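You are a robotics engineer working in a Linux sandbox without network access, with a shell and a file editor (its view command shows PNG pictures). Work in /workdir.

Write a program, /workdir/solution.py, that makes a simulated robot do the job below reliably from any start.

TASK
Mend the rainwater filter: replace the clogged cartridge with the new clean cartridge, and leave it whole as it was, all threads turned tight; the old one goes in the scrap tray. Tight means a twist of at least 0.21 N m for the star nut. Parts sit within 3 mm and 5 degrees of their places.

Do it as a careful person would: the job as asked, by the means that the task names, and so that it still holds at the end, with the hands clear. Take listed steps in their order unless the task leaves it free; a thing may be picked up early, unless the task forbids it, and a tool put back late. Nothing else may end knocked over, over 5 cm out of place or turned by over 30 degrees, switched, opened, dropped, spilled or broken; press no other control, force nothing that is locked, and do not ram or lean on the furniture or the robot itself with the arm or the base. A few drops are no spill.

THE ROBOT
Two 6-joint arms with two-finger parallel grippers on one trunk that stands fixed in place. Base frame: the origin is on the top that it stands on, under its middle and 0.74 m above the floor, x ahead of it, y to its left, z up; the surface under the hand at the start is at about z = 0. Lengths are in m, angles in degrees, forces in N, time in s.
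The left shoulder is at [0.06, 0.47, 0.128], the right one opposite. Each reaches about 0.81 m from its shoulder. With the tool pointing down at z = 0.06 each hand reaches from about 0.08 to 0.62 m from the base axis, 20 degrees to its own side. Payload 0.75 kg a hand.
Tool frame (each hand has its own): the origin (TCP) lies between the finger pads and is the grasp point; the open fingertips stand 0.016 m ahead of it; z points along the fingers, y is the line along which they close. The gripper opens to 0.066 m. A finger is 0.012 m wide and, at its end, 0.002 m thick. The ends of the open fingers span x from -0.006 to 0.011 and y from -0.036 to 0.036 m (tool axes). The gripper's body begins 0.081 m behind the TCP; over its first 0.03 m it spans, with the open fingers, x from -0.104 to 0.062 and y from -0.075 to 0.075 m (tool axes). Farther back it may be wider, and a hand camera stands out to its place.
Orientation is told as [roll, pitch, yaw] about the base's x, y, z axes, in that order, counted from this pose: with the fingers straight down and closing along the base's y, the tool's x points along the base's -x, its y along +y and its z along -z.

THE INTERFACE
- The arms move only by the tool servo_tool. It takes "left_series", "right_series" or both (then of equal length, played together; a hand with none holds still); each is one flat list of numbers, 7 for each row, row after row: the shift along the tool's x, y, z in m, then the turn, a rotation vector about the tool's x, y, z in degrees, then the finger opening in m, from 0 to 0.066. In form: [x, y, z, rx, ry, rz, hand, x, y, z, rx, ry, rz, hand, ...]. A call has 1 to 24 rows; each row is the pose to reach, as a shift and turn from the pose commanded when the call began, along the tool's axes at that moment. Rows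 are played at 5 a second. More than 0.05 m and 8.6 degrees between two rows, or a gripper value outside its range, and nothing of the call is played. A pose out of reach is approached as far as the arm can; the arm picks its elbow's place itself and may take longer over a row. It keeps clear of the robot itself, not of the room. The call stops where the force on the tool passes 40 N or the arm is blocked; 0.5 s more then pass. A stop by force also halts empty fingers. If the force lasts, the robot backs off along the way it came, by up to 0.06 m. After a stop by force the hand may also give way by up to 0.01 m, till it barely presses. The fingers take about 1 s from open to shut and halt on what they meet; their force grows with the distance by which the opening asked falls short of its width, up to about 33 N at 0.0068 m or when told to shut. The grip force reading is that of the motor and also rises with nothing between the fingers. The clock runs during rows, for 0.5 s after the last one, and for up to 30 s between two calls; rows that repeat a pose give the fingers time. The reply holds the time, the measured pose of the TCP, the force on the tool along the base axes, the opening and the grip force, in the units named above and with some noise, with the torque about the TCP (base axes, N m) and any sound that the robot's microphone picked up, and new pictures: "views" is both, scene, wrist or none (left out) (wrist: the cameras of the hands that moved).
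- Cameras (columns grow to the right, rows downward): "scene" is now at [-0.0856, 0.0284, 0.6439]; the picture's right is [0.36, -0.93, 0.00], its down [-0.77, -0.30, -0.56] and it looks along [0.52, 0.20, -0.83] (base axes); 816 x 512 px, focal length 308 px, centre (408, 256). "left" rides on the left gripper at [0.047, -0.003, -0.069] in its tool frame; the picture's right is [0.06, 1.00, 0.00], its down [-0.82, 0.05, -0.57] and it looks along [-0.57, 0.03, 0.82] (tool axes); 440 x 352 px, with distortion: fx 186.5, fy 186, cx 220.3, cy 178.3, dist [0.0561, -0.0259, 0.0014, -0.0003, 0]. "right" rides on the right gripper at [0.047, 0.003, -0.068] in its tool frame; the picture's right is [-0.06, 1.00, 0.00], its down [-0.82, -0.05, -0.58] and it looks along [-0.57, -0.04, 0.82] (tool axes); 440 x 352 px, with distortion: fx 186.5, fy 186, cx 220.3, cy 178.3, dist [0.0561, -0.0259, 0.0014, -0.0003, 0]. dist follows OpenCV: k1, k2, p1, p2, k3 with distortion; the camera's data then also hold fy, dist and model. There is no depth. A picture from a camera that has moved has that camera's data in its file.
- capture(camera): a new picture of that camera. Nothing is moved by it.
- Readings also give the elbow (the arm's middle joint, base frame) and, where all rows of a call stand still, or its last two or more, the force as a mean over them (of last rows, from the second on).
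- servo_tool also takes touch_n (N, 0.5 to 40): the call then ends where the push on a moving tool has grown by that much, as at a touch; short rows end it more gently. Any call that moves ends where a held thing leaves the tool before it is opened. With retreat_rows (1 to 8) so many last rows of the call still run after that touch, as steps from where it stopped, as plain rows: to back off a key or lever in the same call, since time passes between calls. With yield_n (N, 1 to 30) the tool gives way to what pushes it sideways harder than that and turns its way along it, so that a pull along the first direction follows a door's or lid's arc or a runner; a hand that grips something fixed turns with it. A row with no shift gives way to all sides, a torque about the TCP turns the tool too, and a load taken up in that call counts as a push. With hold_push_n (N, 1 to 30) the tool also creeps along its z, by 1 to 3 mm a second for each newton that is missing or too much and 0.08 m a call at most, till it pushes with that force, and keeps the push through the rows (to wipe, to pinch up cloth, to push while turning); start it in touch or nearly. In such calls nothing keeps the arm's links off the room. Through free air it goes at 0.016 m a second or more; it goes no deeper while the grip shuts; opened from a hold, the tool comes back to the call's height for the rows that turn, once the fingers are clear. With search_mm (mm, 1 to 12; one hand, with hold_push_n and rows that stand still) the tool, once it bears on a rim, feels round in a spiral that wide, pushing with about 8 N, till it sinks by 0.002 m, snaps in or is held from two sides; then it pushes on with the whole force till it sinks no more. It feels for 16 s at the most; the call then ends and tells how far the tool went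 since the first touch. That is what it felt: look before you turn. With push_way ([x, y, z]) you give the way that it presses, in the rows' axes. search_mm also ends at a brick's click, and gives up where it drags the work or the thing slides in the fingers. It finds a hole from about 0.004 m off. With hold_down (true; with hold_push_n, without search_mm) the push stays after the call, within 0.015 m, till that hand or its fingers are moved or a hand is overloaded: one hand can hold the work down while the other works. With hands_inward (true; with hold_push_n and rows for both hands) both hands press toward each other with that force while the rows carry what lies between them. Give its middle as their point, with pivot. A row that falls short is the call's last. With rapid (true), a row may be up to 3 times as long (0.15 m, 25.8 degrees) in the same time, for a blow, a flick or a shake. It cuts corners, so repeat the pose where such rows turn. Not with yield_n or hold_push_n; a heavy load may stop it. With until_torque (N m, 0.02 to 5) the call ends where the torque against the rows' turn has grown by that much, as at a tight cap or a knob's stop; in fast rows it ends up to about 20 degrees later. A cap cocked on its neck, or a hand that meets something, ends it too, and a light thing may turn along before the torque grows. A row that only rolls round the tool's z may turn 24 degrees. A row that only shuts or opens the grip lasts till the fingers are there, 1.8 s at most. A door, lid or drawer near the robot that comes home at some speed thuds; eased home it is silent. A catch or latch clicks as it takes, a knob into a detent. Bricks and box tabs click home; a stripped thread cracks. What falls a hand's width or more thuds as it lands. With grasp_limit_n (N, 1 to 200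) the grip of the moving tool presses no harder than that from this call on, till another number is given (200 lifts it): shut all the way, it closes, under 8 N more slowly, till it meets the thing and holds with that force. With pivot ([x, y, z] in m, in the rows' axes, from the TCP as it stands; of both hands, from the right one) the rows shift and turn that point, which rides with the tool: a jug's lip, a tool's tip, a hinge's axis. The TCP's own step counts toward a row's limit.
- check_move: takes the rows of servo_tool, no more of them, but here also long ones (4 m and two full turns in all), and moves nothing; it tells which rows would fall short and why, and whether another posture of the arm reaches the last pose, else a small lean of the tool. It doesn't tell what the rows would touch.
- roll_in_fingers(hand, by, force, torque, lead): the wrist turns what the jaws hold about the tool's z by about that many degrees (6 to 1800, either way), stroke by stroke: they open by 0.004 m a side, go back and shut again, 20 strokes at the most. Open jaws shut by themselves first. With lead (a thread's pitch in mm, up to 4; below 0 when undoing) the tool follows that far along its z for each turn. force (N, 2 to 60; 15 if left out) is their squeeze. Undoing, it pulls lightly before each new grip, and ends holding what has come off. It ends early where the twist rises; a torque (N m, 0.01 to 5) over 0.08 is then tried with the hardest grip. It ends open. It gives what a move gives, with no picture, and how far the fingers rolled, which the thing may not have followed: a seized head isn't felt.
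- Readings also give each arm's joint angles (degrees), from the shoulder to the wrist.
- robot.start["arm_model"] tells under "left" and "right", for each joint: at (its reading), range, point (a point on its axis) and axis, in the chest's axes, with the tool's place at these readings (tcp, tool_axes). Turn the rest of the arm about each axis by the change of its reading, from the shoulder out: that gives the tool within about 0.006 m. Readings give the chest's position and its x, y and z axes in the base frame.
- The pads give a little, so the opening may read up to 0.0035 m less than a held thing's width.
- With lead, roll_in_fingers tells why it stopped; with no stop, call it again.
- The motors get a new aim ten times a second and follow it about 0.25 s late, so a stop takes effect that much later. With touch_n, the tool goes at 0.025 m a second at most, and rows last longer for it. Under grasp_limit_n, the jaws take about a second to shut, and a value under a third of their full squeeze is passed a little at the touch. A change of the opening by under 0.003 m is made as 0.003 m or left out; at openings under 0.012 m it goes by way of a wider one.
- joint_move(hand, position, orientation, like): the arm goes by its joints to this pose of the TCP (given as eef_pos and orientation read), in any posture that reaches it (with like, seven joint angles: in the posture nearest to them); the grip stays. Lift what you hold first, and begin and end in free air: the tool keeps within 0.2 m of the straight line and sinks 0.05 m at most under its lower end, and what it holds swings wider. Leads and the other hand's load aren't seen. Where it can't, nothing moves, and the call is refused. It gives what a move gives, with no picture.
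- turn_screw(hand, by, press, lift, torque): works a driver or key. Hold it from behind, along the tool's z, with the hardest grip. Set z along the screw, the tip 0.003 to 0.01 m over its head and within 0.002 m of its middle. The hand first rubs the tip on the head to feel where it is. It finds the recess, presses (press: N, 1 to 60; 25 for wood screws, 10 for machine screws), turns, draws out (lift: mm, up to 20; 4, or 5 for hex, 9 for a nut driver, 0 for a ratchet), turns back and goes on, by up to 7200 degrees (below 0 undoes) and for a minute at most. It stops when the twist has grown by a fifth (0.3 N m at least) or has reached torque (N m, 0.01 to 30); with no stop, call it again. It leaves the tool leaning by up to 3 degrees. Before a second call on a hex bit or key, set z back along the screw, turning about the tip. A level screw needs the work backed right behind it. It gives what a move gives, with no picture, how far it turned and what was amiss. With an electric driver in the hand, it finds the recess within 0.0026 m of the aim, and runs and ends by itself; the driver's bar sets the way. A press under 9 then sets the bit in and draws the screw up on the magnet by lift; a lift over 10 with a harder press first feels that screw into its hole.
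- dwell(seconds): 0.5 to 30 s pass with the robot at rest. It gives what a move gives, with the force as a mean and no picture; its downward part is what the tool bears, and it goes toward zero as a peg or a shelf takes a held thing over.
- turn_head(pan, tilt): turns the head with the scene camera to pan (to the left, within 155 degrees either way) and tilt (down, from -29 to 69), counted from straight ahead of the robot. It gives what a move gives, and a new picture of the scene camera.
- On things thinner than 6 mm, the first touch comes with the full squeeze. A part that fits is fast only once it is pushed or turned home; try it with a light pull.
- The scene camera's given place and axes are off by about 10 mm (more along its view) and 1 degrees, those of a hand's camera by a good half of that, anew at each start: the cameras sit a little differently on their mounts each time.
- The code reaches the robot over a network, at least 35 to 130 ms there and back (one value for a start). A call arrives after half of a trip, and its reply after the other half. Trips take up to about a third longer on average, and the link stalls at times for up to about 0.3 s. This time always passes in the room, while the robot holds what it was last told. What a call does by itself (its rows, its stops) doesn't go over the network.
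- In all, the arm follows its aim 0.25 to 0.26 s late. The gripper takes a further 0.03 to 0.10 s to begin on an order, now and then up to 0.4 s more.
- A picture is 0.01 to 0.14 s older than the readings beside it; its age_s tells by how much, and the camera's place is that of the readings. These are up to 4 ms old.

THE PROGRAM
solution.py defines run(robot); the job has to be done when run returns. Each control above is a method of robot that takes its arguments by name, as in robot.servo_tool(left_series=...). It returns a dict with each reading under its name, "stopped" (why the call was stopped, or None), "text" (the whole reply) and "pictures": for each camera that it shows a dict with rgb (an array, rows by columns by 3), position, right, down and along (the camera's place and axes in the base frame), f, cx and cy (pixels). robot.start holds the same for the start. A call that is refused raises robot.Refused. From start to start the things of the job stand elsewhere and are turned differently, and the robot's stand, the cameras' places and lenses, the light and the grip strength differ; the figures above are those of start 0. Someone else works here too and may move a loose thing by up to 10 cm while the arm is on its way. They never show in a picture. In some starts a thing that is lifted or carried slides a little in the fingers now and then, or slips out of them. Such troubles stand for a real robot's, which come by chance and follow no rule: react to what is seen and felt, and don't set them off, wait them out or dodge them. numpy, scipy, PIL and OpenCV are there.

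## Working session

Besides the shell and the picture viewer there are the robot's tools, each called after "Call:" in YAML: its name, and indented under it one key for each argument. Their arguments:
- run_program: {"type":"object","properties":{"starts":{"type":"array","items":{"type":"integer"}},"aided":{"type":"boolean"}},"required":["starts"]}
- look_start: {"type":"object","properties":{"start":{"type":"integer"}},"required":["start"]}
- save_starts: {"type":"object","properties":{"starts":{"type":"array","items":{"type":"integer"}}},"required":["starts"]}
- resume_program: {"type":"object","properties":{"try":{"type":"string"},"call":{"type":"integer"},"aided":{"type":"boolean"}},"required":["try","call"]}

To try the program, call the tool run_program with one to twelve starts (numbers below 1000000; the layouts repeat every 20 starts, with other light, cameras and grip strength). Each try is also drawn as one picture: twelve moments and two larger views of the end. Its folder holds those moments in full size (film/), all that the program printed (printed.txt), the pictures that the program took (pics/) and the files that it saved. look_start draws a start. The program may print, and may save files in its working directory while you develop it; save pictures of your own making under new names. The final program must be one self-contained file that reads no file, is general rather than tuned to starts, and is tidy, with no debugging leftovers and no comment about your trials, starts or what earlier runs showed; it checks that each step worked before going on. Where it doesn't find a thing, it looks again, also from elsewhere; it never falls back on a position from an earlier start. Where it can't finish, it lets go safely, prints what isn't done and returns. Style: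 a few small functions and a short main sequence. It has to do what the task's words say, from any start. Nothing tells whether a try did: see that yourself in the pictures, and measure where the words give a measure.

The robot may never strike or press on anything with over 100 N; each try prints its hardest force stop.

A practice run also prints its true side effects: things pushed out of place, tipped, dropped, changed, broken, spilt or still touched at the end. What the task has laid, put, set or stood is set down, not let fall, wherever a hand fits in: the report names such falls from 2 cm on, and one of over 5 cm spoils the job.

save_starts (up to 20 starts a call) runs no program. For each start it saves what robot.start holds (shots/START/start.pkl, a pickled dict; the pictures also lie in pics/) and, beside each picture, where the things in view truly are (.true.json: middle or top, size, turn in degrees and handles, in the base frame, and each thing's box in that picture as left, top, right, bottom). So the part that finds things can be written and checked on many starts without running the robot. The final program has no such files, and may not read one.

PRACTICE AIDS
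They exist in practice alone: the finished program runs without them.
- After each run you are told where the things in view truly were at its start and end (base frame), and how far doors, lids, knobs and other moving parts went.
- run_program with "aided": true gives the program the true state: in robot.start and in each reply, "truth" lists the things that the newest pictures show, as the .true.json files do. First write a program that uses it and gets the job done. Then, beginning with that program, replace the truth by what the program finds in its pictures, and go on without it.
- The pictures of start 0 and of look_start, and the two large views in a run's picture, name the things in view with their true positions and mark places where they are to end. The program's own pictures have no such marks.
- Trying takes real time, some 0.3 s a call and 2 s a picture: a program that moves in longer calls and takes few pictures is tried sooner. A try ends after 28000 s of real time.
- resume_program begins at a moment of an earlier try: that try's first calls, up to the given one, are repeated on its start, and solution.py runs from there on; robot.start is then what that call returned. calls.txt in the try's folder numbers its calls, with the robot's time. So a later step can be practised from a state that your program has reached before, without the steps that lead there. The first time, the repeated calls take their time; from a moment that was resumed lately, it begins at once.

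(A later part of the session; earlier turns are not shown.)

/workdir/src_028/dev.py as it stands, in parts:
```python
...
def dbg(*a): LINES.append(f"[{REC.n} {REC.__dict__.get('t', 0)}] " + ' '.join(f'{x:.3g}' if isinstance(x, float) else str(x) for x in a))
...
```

Call:
run_program:
  starts: [56,60]
  aided: true

```text
start 56: the program ran to its end; ended at 1193 s after 692 calls; force stops 0; side effects: none; picture: runs/029_start56/film.png
truly, at the start (base frame, m): clean cartridge middle [0.154, -0.25, 0.039], turned 119.0 degrees; filter cover middle [0.17, -0.02, 0.095], turned -90.0 degrees; star nut middle [0.17, 0.062, 0.143], turned -90.0 degrees; star nut middle [0.17, -0.102, 0.143], turned -90.0 degrees; scrap top [0.112, 0.216, 0.004], turned -57.0 degrees; leaflet middle [0.394, -0.245, 0.133], turned -94.0 degrees; scrap tray middle [0.112, 0.216, 0.018], turned -57.0 degrees
truly, at the end (base frame, m): filter cover middle [0.169, -0.019, 0.095], turned -90.0 degrees; star nut middle [0.17, 0.062, 0.143], turned 117.0 degrees; star nut middle [0.17, -0.102, 0.143], turned 154.0 degrees; clogged cartridge middle [0.114, 0.22, 0.043], turned -43.0 degrees; leaflet middle [0.394, -0.245, 0.133], turned -94.0 degrees; scrap tray middle [0.112, 0.216, 0.018], turned -57.0 degrees
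Trying again: the left nut does not take the thread.
The left nut bears a twist of 0.45 N m.
The right nut bears a twist of 0.45 N m.
The left nut bears a twist of 0.63 N m.
The filter is whole and tight; the clogged cartridge is in the scrap tray.

start 60: the program ran to its end; ended at 1054 s after 614 calls; force stops 0; side effects: none; picture: runs/029_start60/film.png
truly, at the start (base frame, m): clean cartridge middle [0.246, -0.156, 0.039], turned 179.0 degrees; filter cover middle [0.27, 0.03, 0.095], turned -90.0 degrees; star nut middle [0.27, 0.112, 0.143], turned -90.0 degrees; star nut middle [0.27, -0.052, 0.143], turned -90.0 degrees; scrap top [0.344, 0.344, 0.004], turned -69.0 degrees; scrap tray middle [0.344, 0.344, 0.018], turned -69.0 degrees; leaflet middle [0.491, -0.23, 0.133], turned -86.0 degrees
truly, at the end (base frame, m): filter cover middle [0.27, 0.03, 0.095], turned -90.0 degrees; star nut middle [0.27, 0.112, 0.143], turned 125.0 degrees; star nut middle [0.27, -0.052, 0.143], turned 147.0 degrees; clogged cartridge middle [0.343, 0.343, 0.043], turned -24.0 degrees; scrap top [0.344, 0.344, 0.004], turned -69.0 degrees; scrap tray middle [0.344, 0.344, 0.018], turned -69.0 degrees; leaflet middle [0.491, -0.23, 0.133], turned -86.0 degrees
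The left nut bears a twist of 0.48 N m.
The right nut bears a twist of 0.45 N m.
The left nut bears a twist of 0.64 N m.
The filter is whole and tight; the clogged cartridge is in the scrap tray.
```

```bash
cd /workdir && cp runs/028_start56/solution.py solution.py; cat mont.py; sed -n '293,329p' runs/028_start56/calls.txt | awk '{printf "%s:%s ",$1,$2}'; cd runs/028_start56/pics; python - <<'E'
import cv2,numpy as np,json
def sc(n):
    im=cv2.imread(f'{n}_scene.png')[200:480,330:680];return cv2.resize(im,(440,352),interpolation=cv2.INTER_CUBIC)
L=[]
for f in '320_scene 323_right 329_right 331_right 337_scene 343_right 363_scene 368_right 372_right 380_right 391_scene 423_scene 454_scene 458_right 463_scene 468_right'.split():
    im=sc(f[:3]) if 'scene' in f else cv2.imread(f+'.png');j=json.load(open(f+'.json'))
    cv2.putText(im,f+' '+str(np.round(j['position'],2)),(3,15),0,.5,(0,255,0));L.append(im)
cv2.imwrite('/workdir/v/a.png',np.vstack([np.hstack(L[i:i+4]) for i in range(0,16,4)]))
E
```

```text
import sys,cv2,numpy as np
def mont(ims,cols,out='v/a.png',s=1,names=None):
    h=max(i.shape[0] for i in ims);w=max(i.shape[1] for i in ims)
    o=[]
    for k,i in enumerate(ims):
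        c=np.zeros((h,w,3),np.uint8);c[:i.shape[0],:i.shape[1]]=i
        if s!=1:c=cv2.resize(c,None,fx=s,fy=s,interpolation=cv2.INTER_CUBIC if s>1 else cv2.INTER_AREA)
        if names: cv2.putText(c,str(names[k]),(4,c.shape[0]-6),0,0.45,(0,255,0),1)
        o.append(c)
    while len(o)%cols:o.append(o[0]*0)
    cv2.imwrite(out,np.vstack([np.hstack(o[i:i+cols]) for i in range(0,len(o),cols)]))
if __name__=='__main__':
    f=sys.argv[3:]
    mont([cv2.imread(x) for x in f],int(sys.argv[1]),s=float(sys.argv[2]),names=[x.split('/')[-1][:-4] for x in f])
293:517.6 294:519.5 295:521.2 296:523.0 297:525.1 298:527.1 299:528.1 300:530.2 301:537.5 302:538.4 303:540.6 304:541.6 305:541.6 306:543.6 307:546.3 308:548.0 309:550.2 310:551.9 311:553.7 312:555.3 313:557.1 314:558.8 315:560.6 316:562.1 317:563.5 318:565.7 319:567.5 320:568.8 321:570.9 322:576.3 323:577.3 324:578.3 325:579.9 326:586.3 327:590.2 328:591.2 329:591.2 
```

View /workdir/v/a.png

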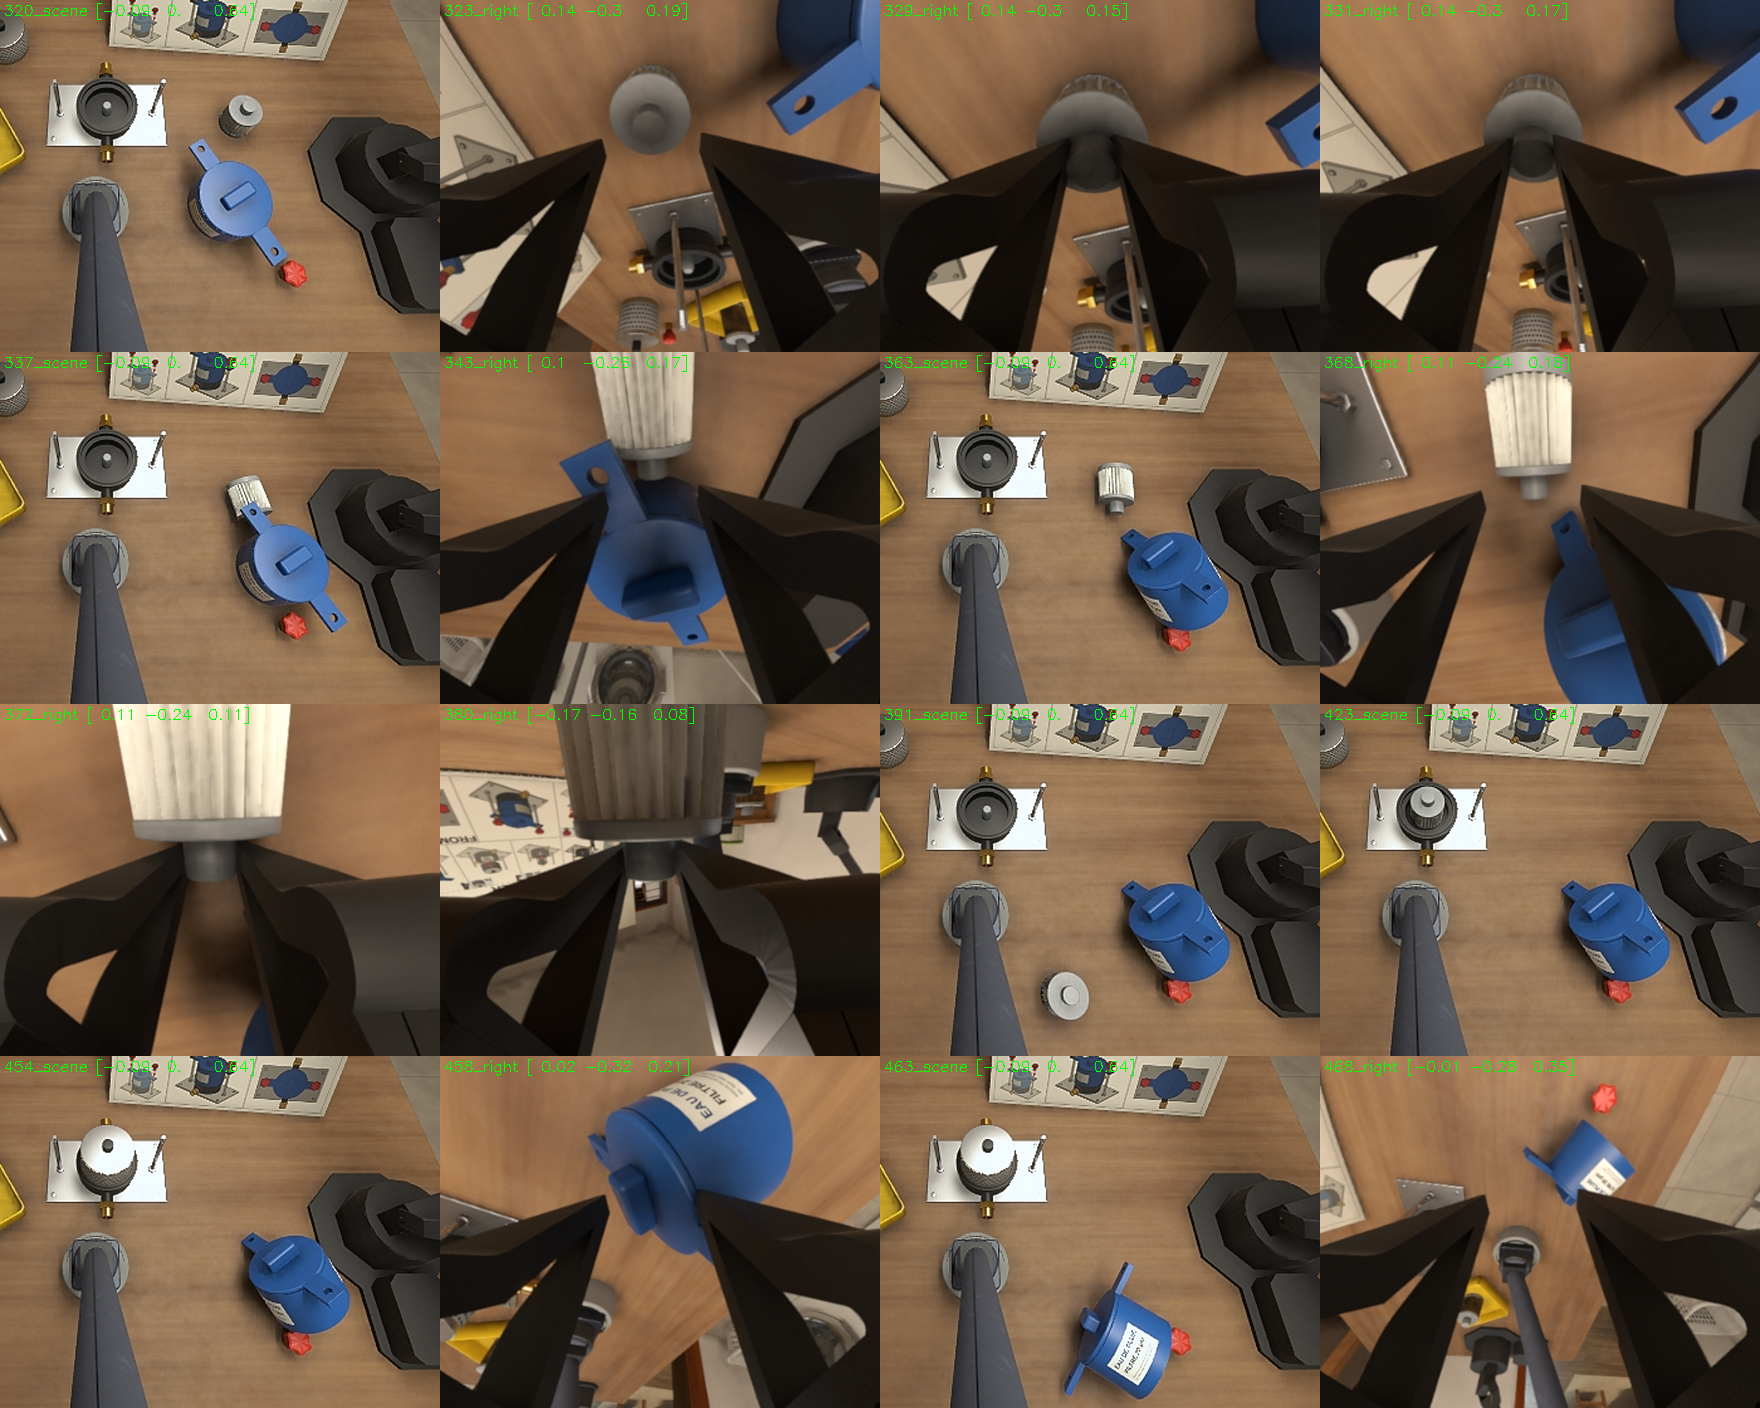

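```bash
cd /workdir; ls runs/028_start60/pics | grep png | awk -F_ '$1>380 && $1<520' | tr '\n' ' '; ls runs/028_start60/pics | grep png | awk -F_ '$1>100 && $1<160' | tr '\n' ' '; python - <<'E'
import re,glob,collections
C=collections.defaultdict(list)
for d in glob.glob('runs/02[5679]_*'):
    G=[]
    for l in open(d+'/dbg.txt'):
        m=re.match(r'\[(\d+) \S+\] grip ([a-z ]+) (left|right) (\S+) (\S+) (\S+)',l)
        if m and m[6]!='None':G.append((float(m[5])+float(m[6])+.07*abs(float(m[4]))*.01745,float(m[5]),m[2],m[1]))
        elif not m and G:
            for name in {g[2] for g in G}:
                g=min(g for g in G if g[2]==name);C[name].append(round(g[1],2))
            G=[]
for k,v in C.items():print(k,sorted(collections.Counter(v).items()))
E
```

```text
383_left.png 385_left.png 389_left.png 392_left.png 403_left.png 406_left.png 411_scene.png 414_left.png 417_left.png 421_left.png 423_left.png 426_left.png 428_left.png 432_left.png 438_scene.png 441_left.png 447_left.png 449_left.png 454_left.png 456_left.png 463_left.png 468_scene.png 471_left.png 475_left.png 477_left.png 482_left.png 484_left.png 487_left.png 128_left.png 130_left.png 134_left.png 136_left.png 140_left.png 144_scene.png 147_right.png cover [(0.0, 32), (0.01, 4), (0.02, 2), (0.03, 63), (0.04, 9), (0.05, 2), (2.3, 1)]
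strainer [(0.0, 39), (0.01, 1), (0.02, 1), (0.05, 30), (0.06, 9), (0.29, 1), (0.37, 14), (0.38, 6), (0.39, 1), (0.4, 1), (0.41, 13), (0.42, 1), (0.43, 1)]
clogged cartridge [(0.0, 1), (0.01, 5), (0.02, 16), (0.03, 7), (0.04, 7), (0.05, 4)]
clean cartridge [(0.0, 11), (0.01, 13), (0.03, 6), (0.04, 3), (0.06, 1), (0.15, 1), (0.26, 1)]
left nut [(0.0, 39)]
right nut [(0.0, 29), (0.01, 10), (0.02, 6), (0.15, 1)]
```

```bash
cd /workdir && cmp solution.py final_028.py && echo same && wc -l src/*.py
```

```text
same
  244 src/a_geometry.py
  302 src/b_vision.py
  240 src/c_arm.py
  212 src/d_bench.py
   53 src/dev.py
  549 src/e_job.py
 1600 total
```

```bash
cd /workdir && cat src/c_arm.py src/d_bench.py
```

```text
# ---------------------------------------------------------------- arms

JOINTS = [0, 1, 3, 4, 5, 6]
REACH = 0.596
SAG = np.array([0, -0.7, -0.55, 0, 0.1, 0]) * DEG
FRICTION = np.array([0.13, 0.68, 0.42, 0.13, 0.25, 0.2]) * DEG
PLAY = np.array([0.1, 0.15, 0.15, 0.25, 0.25, 0.25]) * DEG
BODY = np.vstack([slab(-0.02, 0.02, 0.06, -0.04), slab(0.03, 0.062, 0.02, -0.06), slab(-0.104, 0.062, 0.075, -0.081)])
HAND = np.vstack([slab(-0.006, 0.011, 0.03, 0.016), BODY])
FOREARM = slab(0.06, 0.16, 0.03, -0.04) @ np.array([[1, 0, 0.3], [0, 1, 0], [0, 0, 1]])
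MISREAD = np.r_[np.array([1, 1, 1.2, 3.5, 2.5, 2.5]) * DEG, 0.015, 0.015, 0.006, 0.6 * DEG, 0.6 * DEG, 1.5 * DEG]


class Chain:
    """An arm's kinematics as its motors tell them."""

    def __init__(self, start, side):
        model = start["arm_model"][side]
        chest = pose_of(start["chest position"], np.transpose(start["chest axes"]))
        self.zero = np.radians(model["at"])[JOINTS]
        self.limits = np.radians(model["range"])[JOINTS]
        axes = np.array(model["axis"])[JOINTS] @ chest[:3, :3].T
        self.axes = axes / norm(axes, axis=1)[:, None]
        self.points = apply(chest, np.array(model["point"])[JOINTS])
        tool = chest @ pose_of(model["tcp"], np.transpose(model["tool_axes"]))
        self.tool = pose_of(tool[:3, 3], Rotation.from_matrix(tool[:3, :3]).as_matrix())

    def forward(self, angles):
        """The tool's pose and its Jacobian."""
        pose, axes, points = np.eye(4), [], []
        for axis, point, spin in zip(self.axes, self.points, turn(self.axes * (angles - self.zero)[:, None])):
            axes.append(pose[:3, :3] @ axis)
            points.append(apply(pose, point))
            pose = pose @ pose_of(point - spin @ point, spin)
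        pose = pose @ self.tool
        return pose, np.c_[np.cross(axes, pose[:3, 3] - points), axes].T

    def solve(self, goal, angles):
        for _ in range(30):
            pose, rates = self.forward(angles)
            change = np.linalg.solve(rates.T @ rates + 1e-6 * np.eye(6), rates.T @ step_to(goal, pose))
            angles = angles + change / max(1, abs(change).max() / 0.4)
            angles[2] = max(angles[2], 5 * DEG)
            if abs(change).max() < 1e-5:
                break
        return angles


class Arm:
    """One arm, moved by where its tool truly is.

    `errors` holds what the pictures have taught: the joints' offsets, the shift of the stand, and
    the joints' play just now. `slack` is how far each joint's aim leads it against its friction."""

    def __init__(self, robot, side):
        self.robot, self.side, self.sign = robot, side, 1 if side == "left" else -1
        self.chain = Chain(robot.start, side)
        self.shoulder = self.chain.points[1]
        self.rest = self.facing(self.shoulder + [0.16, -0.04 * self.sign, 0.19])
        self.errors, self.doubt = np.zeros(18), np.diag(np.r_[MISREAD, PLAY] ** 2)
        self.angles, self.slack = self.chain.zero, np.zeros(6)
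        self.grip, self.mount, self.held, self.hold = OPEN, None, None, None
        self.read(robot.start)

    def read(self, reply, ordered=0):
        self.reply, self.opening = reply, reply[self.side + "_opening"]
        spin = Rotation.from_euler("xyz", reply[self.side + "_orientation"], degrees=True).as_matrix()
        self.told = pose_of(reply[self.side + "_eef_pos"], spin @ FINGERS_DOWN)
        angles = self.chain.solve(self.told, np.radians(reply[self.side + "_joint angles"])[JOINTS])
        went, self.angles = angles - self.angles, angles
        self.slack = np.clip(self.slack + ordered - went, -FRICTION, FRICTION)
        kept = np.r_[np.ones(12), np.full(6, np.exp(-0.02 - norm(went) / 0.2))]
        self.errors = self.errors * kept
        self.doubt = self.doubt * np.outer(kept, kept) + np.diag(np.r_[MISREAD, PLAY] ** 2 * (1 - kept ** 2))
        self.update()
        if self.held and self.opening < self.held.width - 0.006:
            lost, self.held = self.held, None
            raise Lost(f"the {lost.name} slipped out of the fingers")

    def update(self):
        self.pose = self.true_pose(self.errors)
        if self.held:
            self.held.pose = self.pose @ self.hold

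    def true_pose(self, errors):
        return nudged(np.eye(4), errors[6:12]) @ self.chain.forward(self.angles + errors[:6] + errors[12:])[0]

    def angles_for(self, goal, near):
        """The joints' readings at the goal, or as near to it as the arm reaches."""
        offsets, span = self.errors[:6] + self.errors[12:], self.span(goal)
        goal = pose_of(span * min(0, REACH / norm(span) - 1)) @ goal
        return self.chain.solve(inv(nudged(np.eye(4), self.errors[6:12])) @ goal, near + offsets) - offsets

    def bearing(self, position):
        return np.arctan2(position[1] - self.shoulder[1], position[0] - self.shoulder[0])

    def heading(self, pose):
        """How far the wrist is rolled: at zero the camera is on the shoulder's side."""
        return wrapped(yaw_of(pose) - self.bearing(pose[:3, 3]))

    def facing(self, position, heading=0.0):
        return pose_of(position, turn(UP * (self.bearing(position) + heading)) @ FINGERS_DOWN)

    def ceiling(self, places, tool):
        """The greatest height at which the hand, turned like `tool`, gets over these places."""
        wrist = places[..., :2] - 0.2 * tool[:2, 2] - (self.shoulder + self.errors[6:9])[:2]
        over = np.sqrt(np.maximum(REACH ** 2 - (wrist ** 2).sum(-1), 0))
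        return np.minimum(self.shoulder[2] + over + 0.2 * tool[2, 2], 0.33)

    def span(self, goal):
        """The way from the shoulder to the wrist."""
        return goal[:3, 3] - 0.2 * goal[:3, 2] - self.shoulder - self.errors[6:9]

    def strain(self, goal):
        """How far the arm is stretched beyond where it moves well."""
        return max(0, norm(self.span(goal)) - REACH + 0.03)

    def reaches(self, goal):
        if goal[2, 3] > self.ceiling(goal[:3, 3], goal) or abs(self.heading(goal)) > 150 * DEG:
            return False
        angles = self.angles_for(goal, np.r_[self.chain.zero[:5], self.sign * self.heading(goal)])
        low, high = self.chain.limits.T
        return bool(np.all((angles > low + DEG) & (angles < high - DEG)) and angles[4] > 20 * DEG)

    def bulk(self, places, turns, load):
        """Points all over the hand, its load and the forearm, for rows of places and orientations."""
        places = places[..., None, :]
        wrist = places - 0.2 * turns[..., None, :, 2]
        back = (self.shoulder - wrist) * [1, 1, 0]
        back /= norm(back, axis=-1, keepdims=True)
        forearm = wrist + FOREARM[:, :1] * back + FOREARM[:, 1:2] * np.cross(UP, back) + FOREARM[:, 2:] * UP
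        return np.concatenate([places + np.vstack([HAND, *load]) @ np.swapaxes(turns, -1, -2), forearm], -2)

    def swing(self, goal):
        """The turn about the vertical to the goal, the way round that the wrist allows."""
        yaws = [self.bearing(pose[:3, 3]) + self.heading(pose) for pose in (goal, self.pose)]
        return yaws[0] - yaws[1]

    def between(self, goal, share):
        swing = self.swing(goal)
        return spun(nudged(self.pose, share * step_to(spun(goal, -swing), self.pose)), share * swing)

    def send(self, rows, ordered=0, **options):
        series = [float(x) for row in rows for x in (*row[:3], *np.degrees(row[3:]), self.grip)]
        try:
            reply = self.robot.servo_tool(**{self.side + "_series": series}, **options)
        except self.robot.Refused as refusal:
            raise Mishap(f"the {self.side} arm cannot make a move ({refusal})") from refusal
        self.read(reply, ordered)
        return self.reply["stopped"]

    def play(self, path, **options):
        """Sends the joints along a path, leading each by its friction."""
        angles, slack = self.angles, self.slack
        first = angles + slack + SAG
        back, self.rows = inv(self.chain.forward(first)[0]), []
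        for before, angles in zip([angles] + path, path):
            slack = np.clip(slack + 8 * (angles - before), -FRICTION, FRICTION)
            self.rows.append(step_to(back @ self.chain.forward(angles + slack + SAG)[0], np.eye(4)))
        return self.send(self.rows, angles + slack + SAG - first, **options)

    def move(self, goal, pace=0.027, **options):
        """A straight move of `pace` a row, with a row of rest at its end; tells if it was stopped."""
        swing, path = self.swing(goal), [self.angles]
        step = step_to(spun(goal, -swing), self.pose)
        count = int(max(norm(step[:3]) / pace, (abs(swing) + norm(step[3:])) / (5.8 * DEG))) + 1
        for row in [*range(1, count + 1), count]:
            path.append(self.angles_for(self.between(goal, row / count), path[-1]))
        return any(self.play(path[row:row + 24], **options) for row in range(1, len(path), 24))

    def settle(self, goal, within):
        """Joints stick in small moves, so each try backs off and runs in the same way again."""
        way = np.array([1, 1, 1, 1, -1, 1])
        run_in = way * np.array([0.4, 0.5, 0.9, 0.7, 1.2, 1.0]) * DEG
        if norm(step_to(goal, self.pose) * [1, 1, 1, 0.15, 0.15, 0.15]) > 0.015:
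            self.move(goal, 0.008, touch_n=15)
        for attempt in range(8):
            dbg('settle', step_to(goal, self.pose) * U)  #dev
            if norm(step_to(goal, self.pose) * [1, 1, 0.3, 0.04, 0.04, 0.03]) < within * (1 + attempt / 8):
                return
            angles = self.angles_for(goal, self.angles)
            self.play([angles - run_in * left for left in (1, 1, 0.65, 0.3, 0, 0)])
            self.slack = way * FRICTION

    def roll(self, angle, **options):
        """Turns the hand about its own axis; a positive angle drives a nut on."""
        count = int(abs(angle) / (23 * DEG)) + 1
        rows = [np.r_[0, 0, 0, 0, 0, angle * min(row / count, 1)] for row in range(1, count + 3)]
        return self.send(rows, **options)

    def tug(self):
        """Pulls up lightly and tells if the hand comes along. Friction may stop the first pull."""
        before = self.pose[2, 3]
        for _ in range(2):
            slack = self.slack
            stopped = self.move(raised(self.pose, 0.012), 0.003, touch_n=14)
            dbg('tug', (self.pose[2, 3] - before) * 1000, self.reply[self.side + '_ft_force'], stopped)  #dev
            if self.pose[2, 3] > before + 0.002:
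                return True
            if not stopped:
                self.send([-self.rows[-1] / 2, -self.rows[-1]])
                self.slack = slack
        return False

    def twist(self):
        return self.reply[self.side + "_torque"][2]

        self.grip = opening
        self.send([np.zeros(6)])

    def picture(self):
        return self.robot.capture(camera=self.side)["pictures"][self.side]

    def view(self):
        picture = self.picture()
        view = View(picture, self.pose @ self.mount)
        blind_fingers(view, self.pose, self.opening)
        return view

    def camera_rates(self):
        camera = self.pose @ self.mount
        return slopes(lambda more: step_to(self.true_pose(self.errors + more) @ self.mount, camera), 18)

    def camera_doubt(self):
        rates = self.camera_rates()
        return rates @ self.doubt @ rates.T

    def learn(self, view, match):
        """Takes in where the landmarks put the camera."""
        camera, before = inv(match.motion()) @ view.pose, self.errors
        for _ in range(3):
            rates = self.camera_rates()
            doubt = inv(inv(self.doubt) + rates.T @ match.weight @ rates)
            miss = step_to(camera, self.pose @ self.mount) + rates @ (self.errors - before)
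            self.errors = before + doubt @ rates.T @ match.weight @ miss
            self.update()
        self.doubt, view.pose = doubt, self.pose @ self.mount


# ---------------------------------------------------------------- the bench

CELL = 0.01
GRID = np.moveaxis(np.mgrid[-16:66, -60:61, 0:1], 0, -1)[:, :, 0] * CELL
LEVELS = np.arange(50) * CELL
CLUTTER = 0.27
CLEAR = 0.02
PAD = np.array([0.0025, 0, 0.006])


def cells(points):
    """The indices of points in the grid, and of their levels if they have three coordinates."""
    sizes = (*GRID.shape[:2], len(LEVELS))
    return tuple(np.rint((points[..., i] - GRID[0, 0, i]) / CELL).astype(int).clip(0, sizes[i] - 1)
                 for i in range(points.shape[-1]))


def load_of(part, hold):
    return [] if part is None else apply(hold, part.corners[::4])


def crowding(gaps, points):
    """How near sets of points come to things, and how many may touch; zero if they have room."""
    near = gaps[cells(points)]
    return np.maximum(0.06 - near, 0).max(-1) ** 2 / 0.04 + 0.04 * (near < 0.012).sum(-1)


def grip_poses(part, lean):
    """Where a hand that leans so far toward its camera can grip a part. It comes at a fallen part
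    from the side of the knob, with the fingertips clear of the table."""
    leaning = FINGERS_DOWN @ turn([0, -lean, 0])
    if not part.fallen():
        return [pose @ pose_of(0, leaning) for pose in part.spins(part.pose)]
    knob, axis = apply(part.pose, UP * (part.corners[:, 2].max() - 0.005)), part.pose[:3, 2]
    knob[2] = max(knob[2], 0.015)
    ways = [np.arctan2(axis[1], axis[0])] if axis[2] > -0.9 else np.arange(0, 360, 15) * DEG
    return [pose_of(knob, turn(UP * (way + np.pi * (lean > 0))) @ leaning) @ pose_of(-PAD) for way in ways]


def landing(part, hold):
    """How a held part can be put on the table: upright if the hand can lean that far, else lying."""
    standing, fingers = part.resting(np.eye(4)), inv(hold)[:3, 2]
    lean, axis = np.arccos(np.clip(-fingers[2], -1, 1)), np.cross(UP, fingers)
    if not part.falls or lean < 80 * DEG and apply(standing @ inv(hold), BODY)[:, 2].min() > 0.01:
        return standing
    return part.resting(pose_of(0, turn(axis / norm(axis) * max(part.falls[0] * DEG, lean - 40 * DEG))))


class Bench:
    """The robot, and what it knows of the things before it."""

    def __init__(self, robot):
        self.robot, self.arms = robot, [Arm(robot, "left"), Arm(robot, "right")]
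        self.base, self.cover, self.strainer = make_base(), make_cover(), make_strainer()
        self.old, self.new = make_cartridge("clogged cartridge"), make_cartridge("clean cartridge")
        self.nuts, self.tray = [make_nut("left nut"), make_nut("right nut")], make_tray()
        self.stand, self.head_error = make_stand(), np.eye(4)
        self.stand.pose = np.eye(4)
        self.bare, self.clutter = np.ones(GRID.shape[:2], bool), np.zeros(GRID.shape[:2], bool)

    @property
    def parts(self):
        parts = [self.base, self.cover, self.strainer, self.old, self.new, *self.nuts, self.tray]
        return [part for part in parts if part.pose is not None]

    def put_filter(self, foot):
        seats = {self.base: (0, 0), self.old: (0, 0.014), self.strainer: (0, 0.036), self.cover: (0, 0.046),
                 self.nuts[0]: (STUD_Y, 0.124), self.nuts[1]: (-STUD_Y, 0.124)}
        for part, (y, z) in seats.items():
            part.pose = part.seat = foot @ pose_of([0, y, z + part.height])
            part.fixed = True
        self.new.seat = self.old.seat

    def retire(self, arm):
        if apart(arm.pose, arm.rest) > 0.03:
            self.travel(arm, arm.rest)

    def overview(self, pan=0):
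        """A view from the head, with both hands out of its way."""
        for arm in self.arms:
            self.retire(arm)
        picture = self.robot.turn_head(pan=pan, tilt=60)["pictures"]["scene"]
        return View(picture, camera_pose(picture) @ self.head_error)

    def look(self, arm):
        """A view from a hand, which also tells the arm where it is."""
        view = arm.view()
        match = match_landmarks(view, self.parts, arm.camera_doubt(), windows=(5, 3, 2, 2))
        before = arm.pose  #dev
        if match.share > 0.7 and match.count > 20:
            arm.learn(view, match)
        dbg('look', arm.side, match.share, match.count, step_to(arm.pose, before) * U); shot(view, self.parts)  #dev
        return view

    def hidden(self, view, points, parts):
        """Which points the stand or these parts hide."""
        eye = view.pose[:3, 3]
        return np.any([prism.crosses(apply(back, eye), apply(back, points), 1) for part in (self.stand, *parts)
                       for back in [inv(part.frame())] for prism in part.prisms], axis=0)

    def vacant(self, part, place):
        """Whether a part may be at a place, for all that is known."""
        alike = [other for other in self.parts if other is not part and other.colour == part.colour]
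        return (not self.clutter[cells(place[:2, 3])] and apart(place, self.base.pose) > 0.06
                and all(apart(place, other.pose) > other.radius for other in alike)
                and sum(apart(place, miss) < 0.025 for miss in part.missed) < 2)

    def fallen_places(self, view, part, centre, reach):
        """Fallen poses at the patches of the part's colour that belong to nothing else."""
        others = set(self.parts) - {part, self.tray}
        for patch in view.patches(part.colour):
            ground = view.on_level(patch.mean(0), 0)
            if (apart(pose_of(ground), centre) < reach and not self.clutter[cells(ground[0, :2])]
                    and not self.hidden(view, ground, others)):
                yield from likely_falls(view, part, patch.mean(0))

    def seek(self, view, part, reach, fallen=True):
        """The pose at which a view shows a loose part within reach of where it was, or None."""
        centre = part.resting(upright(self.base.pose if part.pose is None else part.pose))
        known = part.pose if part.pose is not None and part.on_table() else centre

        def matches(places, most):
            vacant = islice((place for place in places if self.vacant(part, place)), most)
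            return list(match_places(view, part, self.parts, vacant))
        found = matches(chain([known], likely_places(view, part, centre, reach)), 4)
        if fallen and (part.at(known).fallen() or all(match.merit < 0.65 for match in found)):
            found += matches(self.fallen_places(view, part, centre, reach), 24)
        best = max(found, key=lambda match: match.merit, default=None)
        globals()['BEST'] = best.pose if best else centre  #dev
        dbg('seek', part.name, best and best.merit, best and tilt_of(best.pose) / DEG, np.array([m.merit for m in found])[:24])  #dev
        return best.pose if best and best.merit > (0.55 if part.at(best.pose).fallen() else 0.65) else None

    def map_table(self, view):
        """Notes where the table is bare. What hides it, unless known, is taken to be tall."""
        self.bare = ndimage.median_filter(view.on_grid("table", GRID)[0], 3) > 0.5
        known = self.hidden(view, GRID.reshape(-1, 3), self.parts).reshape(self.bare.shape)
        strange = ~self.bare & (self.clutter | ~ndimage.binary_dilation(known, iterations=2))
        self.clutter = ndimage.binary_opening(strange, np.ones((7, 7)))
        self.clutter = ndimage.binary_dilation(self.clutter, iterations=6, mask=strange)
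        dbg_map(self, view)  #dev

    def gaps(self, without, booked=False):
        """For each cell and level, the distance to the nearest thing, also at its booked spot.
        Heights are better known than places, so they count for more."""
        heights = CLUTTER * self.clutter
        for part in {*self.parts, self.stand} - {without}:
            for pose in [part.pose] + [part.spot] * (booked and part.spot is not None):
                corners = apply(pose, part.corners)
                np.maximum.at(heights, cells(corners[:, :2]), corners[:, 2])
        return CELL * ndimage.distance_transform_edt(heights[..., None] <= LEVELS, sampling=(1, 1, 1.5))

    def easiest(self, arm, tools, part):
        """Of these poses of the hand, the best one to lift the part from, after its cost; or None."""
        tools, lift = np.array(tools), part.depth + CLEAR + 0.003
        costs = crowding(self.gaps(part), arm.bulk(tools[:, :3, 3], tools[:, :3, :3], []))
        costs += [0.005 * abs(arm.heading(tool)) + arm.strain(raised(tool, lift)) for tool in tools]
        return next(((costs[i], tools[i]) for i in costs.argsort() if arm.reaches(raised(tools[i], lift))), None)

    def free_spot(self, arm, part, hold):
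        """The best pose for a part on the bare table, after its cost; or None. A part that has to
        be left lying needs room for the grip that will stand it up."""
        away = norm((GRID - arm.shoulder)[..., :2], axis=2)
        usable = CELL * ndimage.distance_transform_edt(self.bare) > 0.03 + 0.3 * part.radius
        usable &= (abs(away - 0.355) < 0.165) & (abs(GRID[..., 1]) < 0.45) & (GRID[..., 0] > -0.09)
        usable[1::2], usable[:, 1::2] = False, False
        spots, gaps, later, options = GRID[usable], self.gaps(part), self.gaps(part, booked=True), []
        ways = 0.04 * norm((spots - part.seat[:3, 3])[:, :2], axis=1) + 0.1 * np.maximum(away[usable] - 0.43, 0)
        for angle in np.arange(0, 360, 30) * DEG:
            left = part.at(spun(landing(part, hold), angle))
            tools = [left.pose @ inv(hold), *(grip_poses(left, -30 * DEG) if left.fallen() else [])]
            costs = ways + 0.1 * left.fallen() + crowding(later, spots[:, None] + load_of(part, left.pose))
            for tool in tools:
                places = spots + tool[:3, 3]
                points = arm.bulk(places, np.tile(tool[:3, :3], (len(spots), 1, 1)), [])
                headings = abs(wrapped(yaw_of(tool) - arm.bearing(places.T)))
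                costs = costs + crowding(gaps, points) + 0.003 * headings + (headings > 2)
            options += [(cost, spot, left.pose, tools) for cost, spot in zip(costs, spots) if cost < 1]
        for cost, spot, pose, tools in sorted(options, key=lambda option: option[0]):
            if all(arm.reaches(pose_of(spot + UP * height) @ tool) for tool in tools for height in (0.06, 0)):
                return cost, pose_of(spot) @ pose
        return None

    def levels_by(self, arm, goal, vias, shares):
        """How high the hand has to go on its way to each of these places, and on from there."""
        gaps, along = self.gaps(arm.held), np.linspace(0, 1, 24)[:, None]
        floors = np.maximum([CELL * (gaps < margin).sum(2) + 0.005 for margin in (0.016, 0.028)], CLEAR)
        turns = np.array([arm.between(goal, share)[:3, :3] for share in np.linspace(0, 1, 25)])
        for end, pose in enumerate((arm.pose, goal)):
            ways = along[..., None] * (vias - pose[:3, 3]) * [1, 1, 0]
            turned = turns[np.rint(24 * (end + along * (shares - end))).astype(int)]
            points = arm.bulk(pose[:3, 3] * [1, 1, 0] + ways, turned, load_of(arm.held, arm.hold))
            wide = (norm(ways, axis=2, keepdims=True) > 0.03).astype(int)
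            yield (floors[(wide, *cells(points[..., :2]))] - points[..., 2]).max((0, 2))

    def travel(self, arm, goal):
        """Takes the hand through free air: up, across by way of one place, and down."""
        start, end, vias = arm.pose[:3, 3], goal[:3, 3], GRID[::3, ::3].reshape(-1, 3)
        vias = np.vstack([(start + end) / 2, vias[abs(norm((vias - arm.shoulder)[:, :2], axis=1) - 0.37) < 0.2]])
        legs = np.array([norm((vias - point)[:, :2], axis=1) for point in (start, end)])
        shares = legs[0] / (legs.sum(0) + 1e-9)
        first, second = self.levels_by(arm, goal, vias, shares)
        levels = np.array([np.maximum(first, start[2]), np.maximum(first, second), np.maximum(second, end[2])])
        levels[1] = np.maximum(levels[1], np.minimum(levels[0], levels[2]))
        ceilings = [arm.ceiling(start, arm.pose), np.minimum(arm.ceiling(vias, arm.pose), arm.ceiling(vias, goal)),
                    arm.ceiling(end, goal)]
        excess = np.array([np.maximum(level - ceiling, 0) for level, ceiling in zip(levels, ceilings)])
        best = (legs.sum(0) + (levels + 30 * excess).sum(0) + 0.01 * (np.arange(len(vias)) > 0)).argmin()
        via = pose_of(vias[best], arm.between(goal, shares[best])[:3, :3])
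        dbg('travel', arm.side, start * 1000, vias[best, :2] * 1000, end * 1000, levels[:, best] * 1000, excess[:, best].max())  #dev
        for pose in [*map(at_height, (arm.pose, via, goal), (levels - excess)[:, best]), goal]:
            if norm(step_to(pose, arm.pose) * [1, 1, 1, 0.1, 0.1, 0.1]) > 0.005 and arm.move(pose):
                raise Mishap(f"the {arm.side} hand met something on its way")
```

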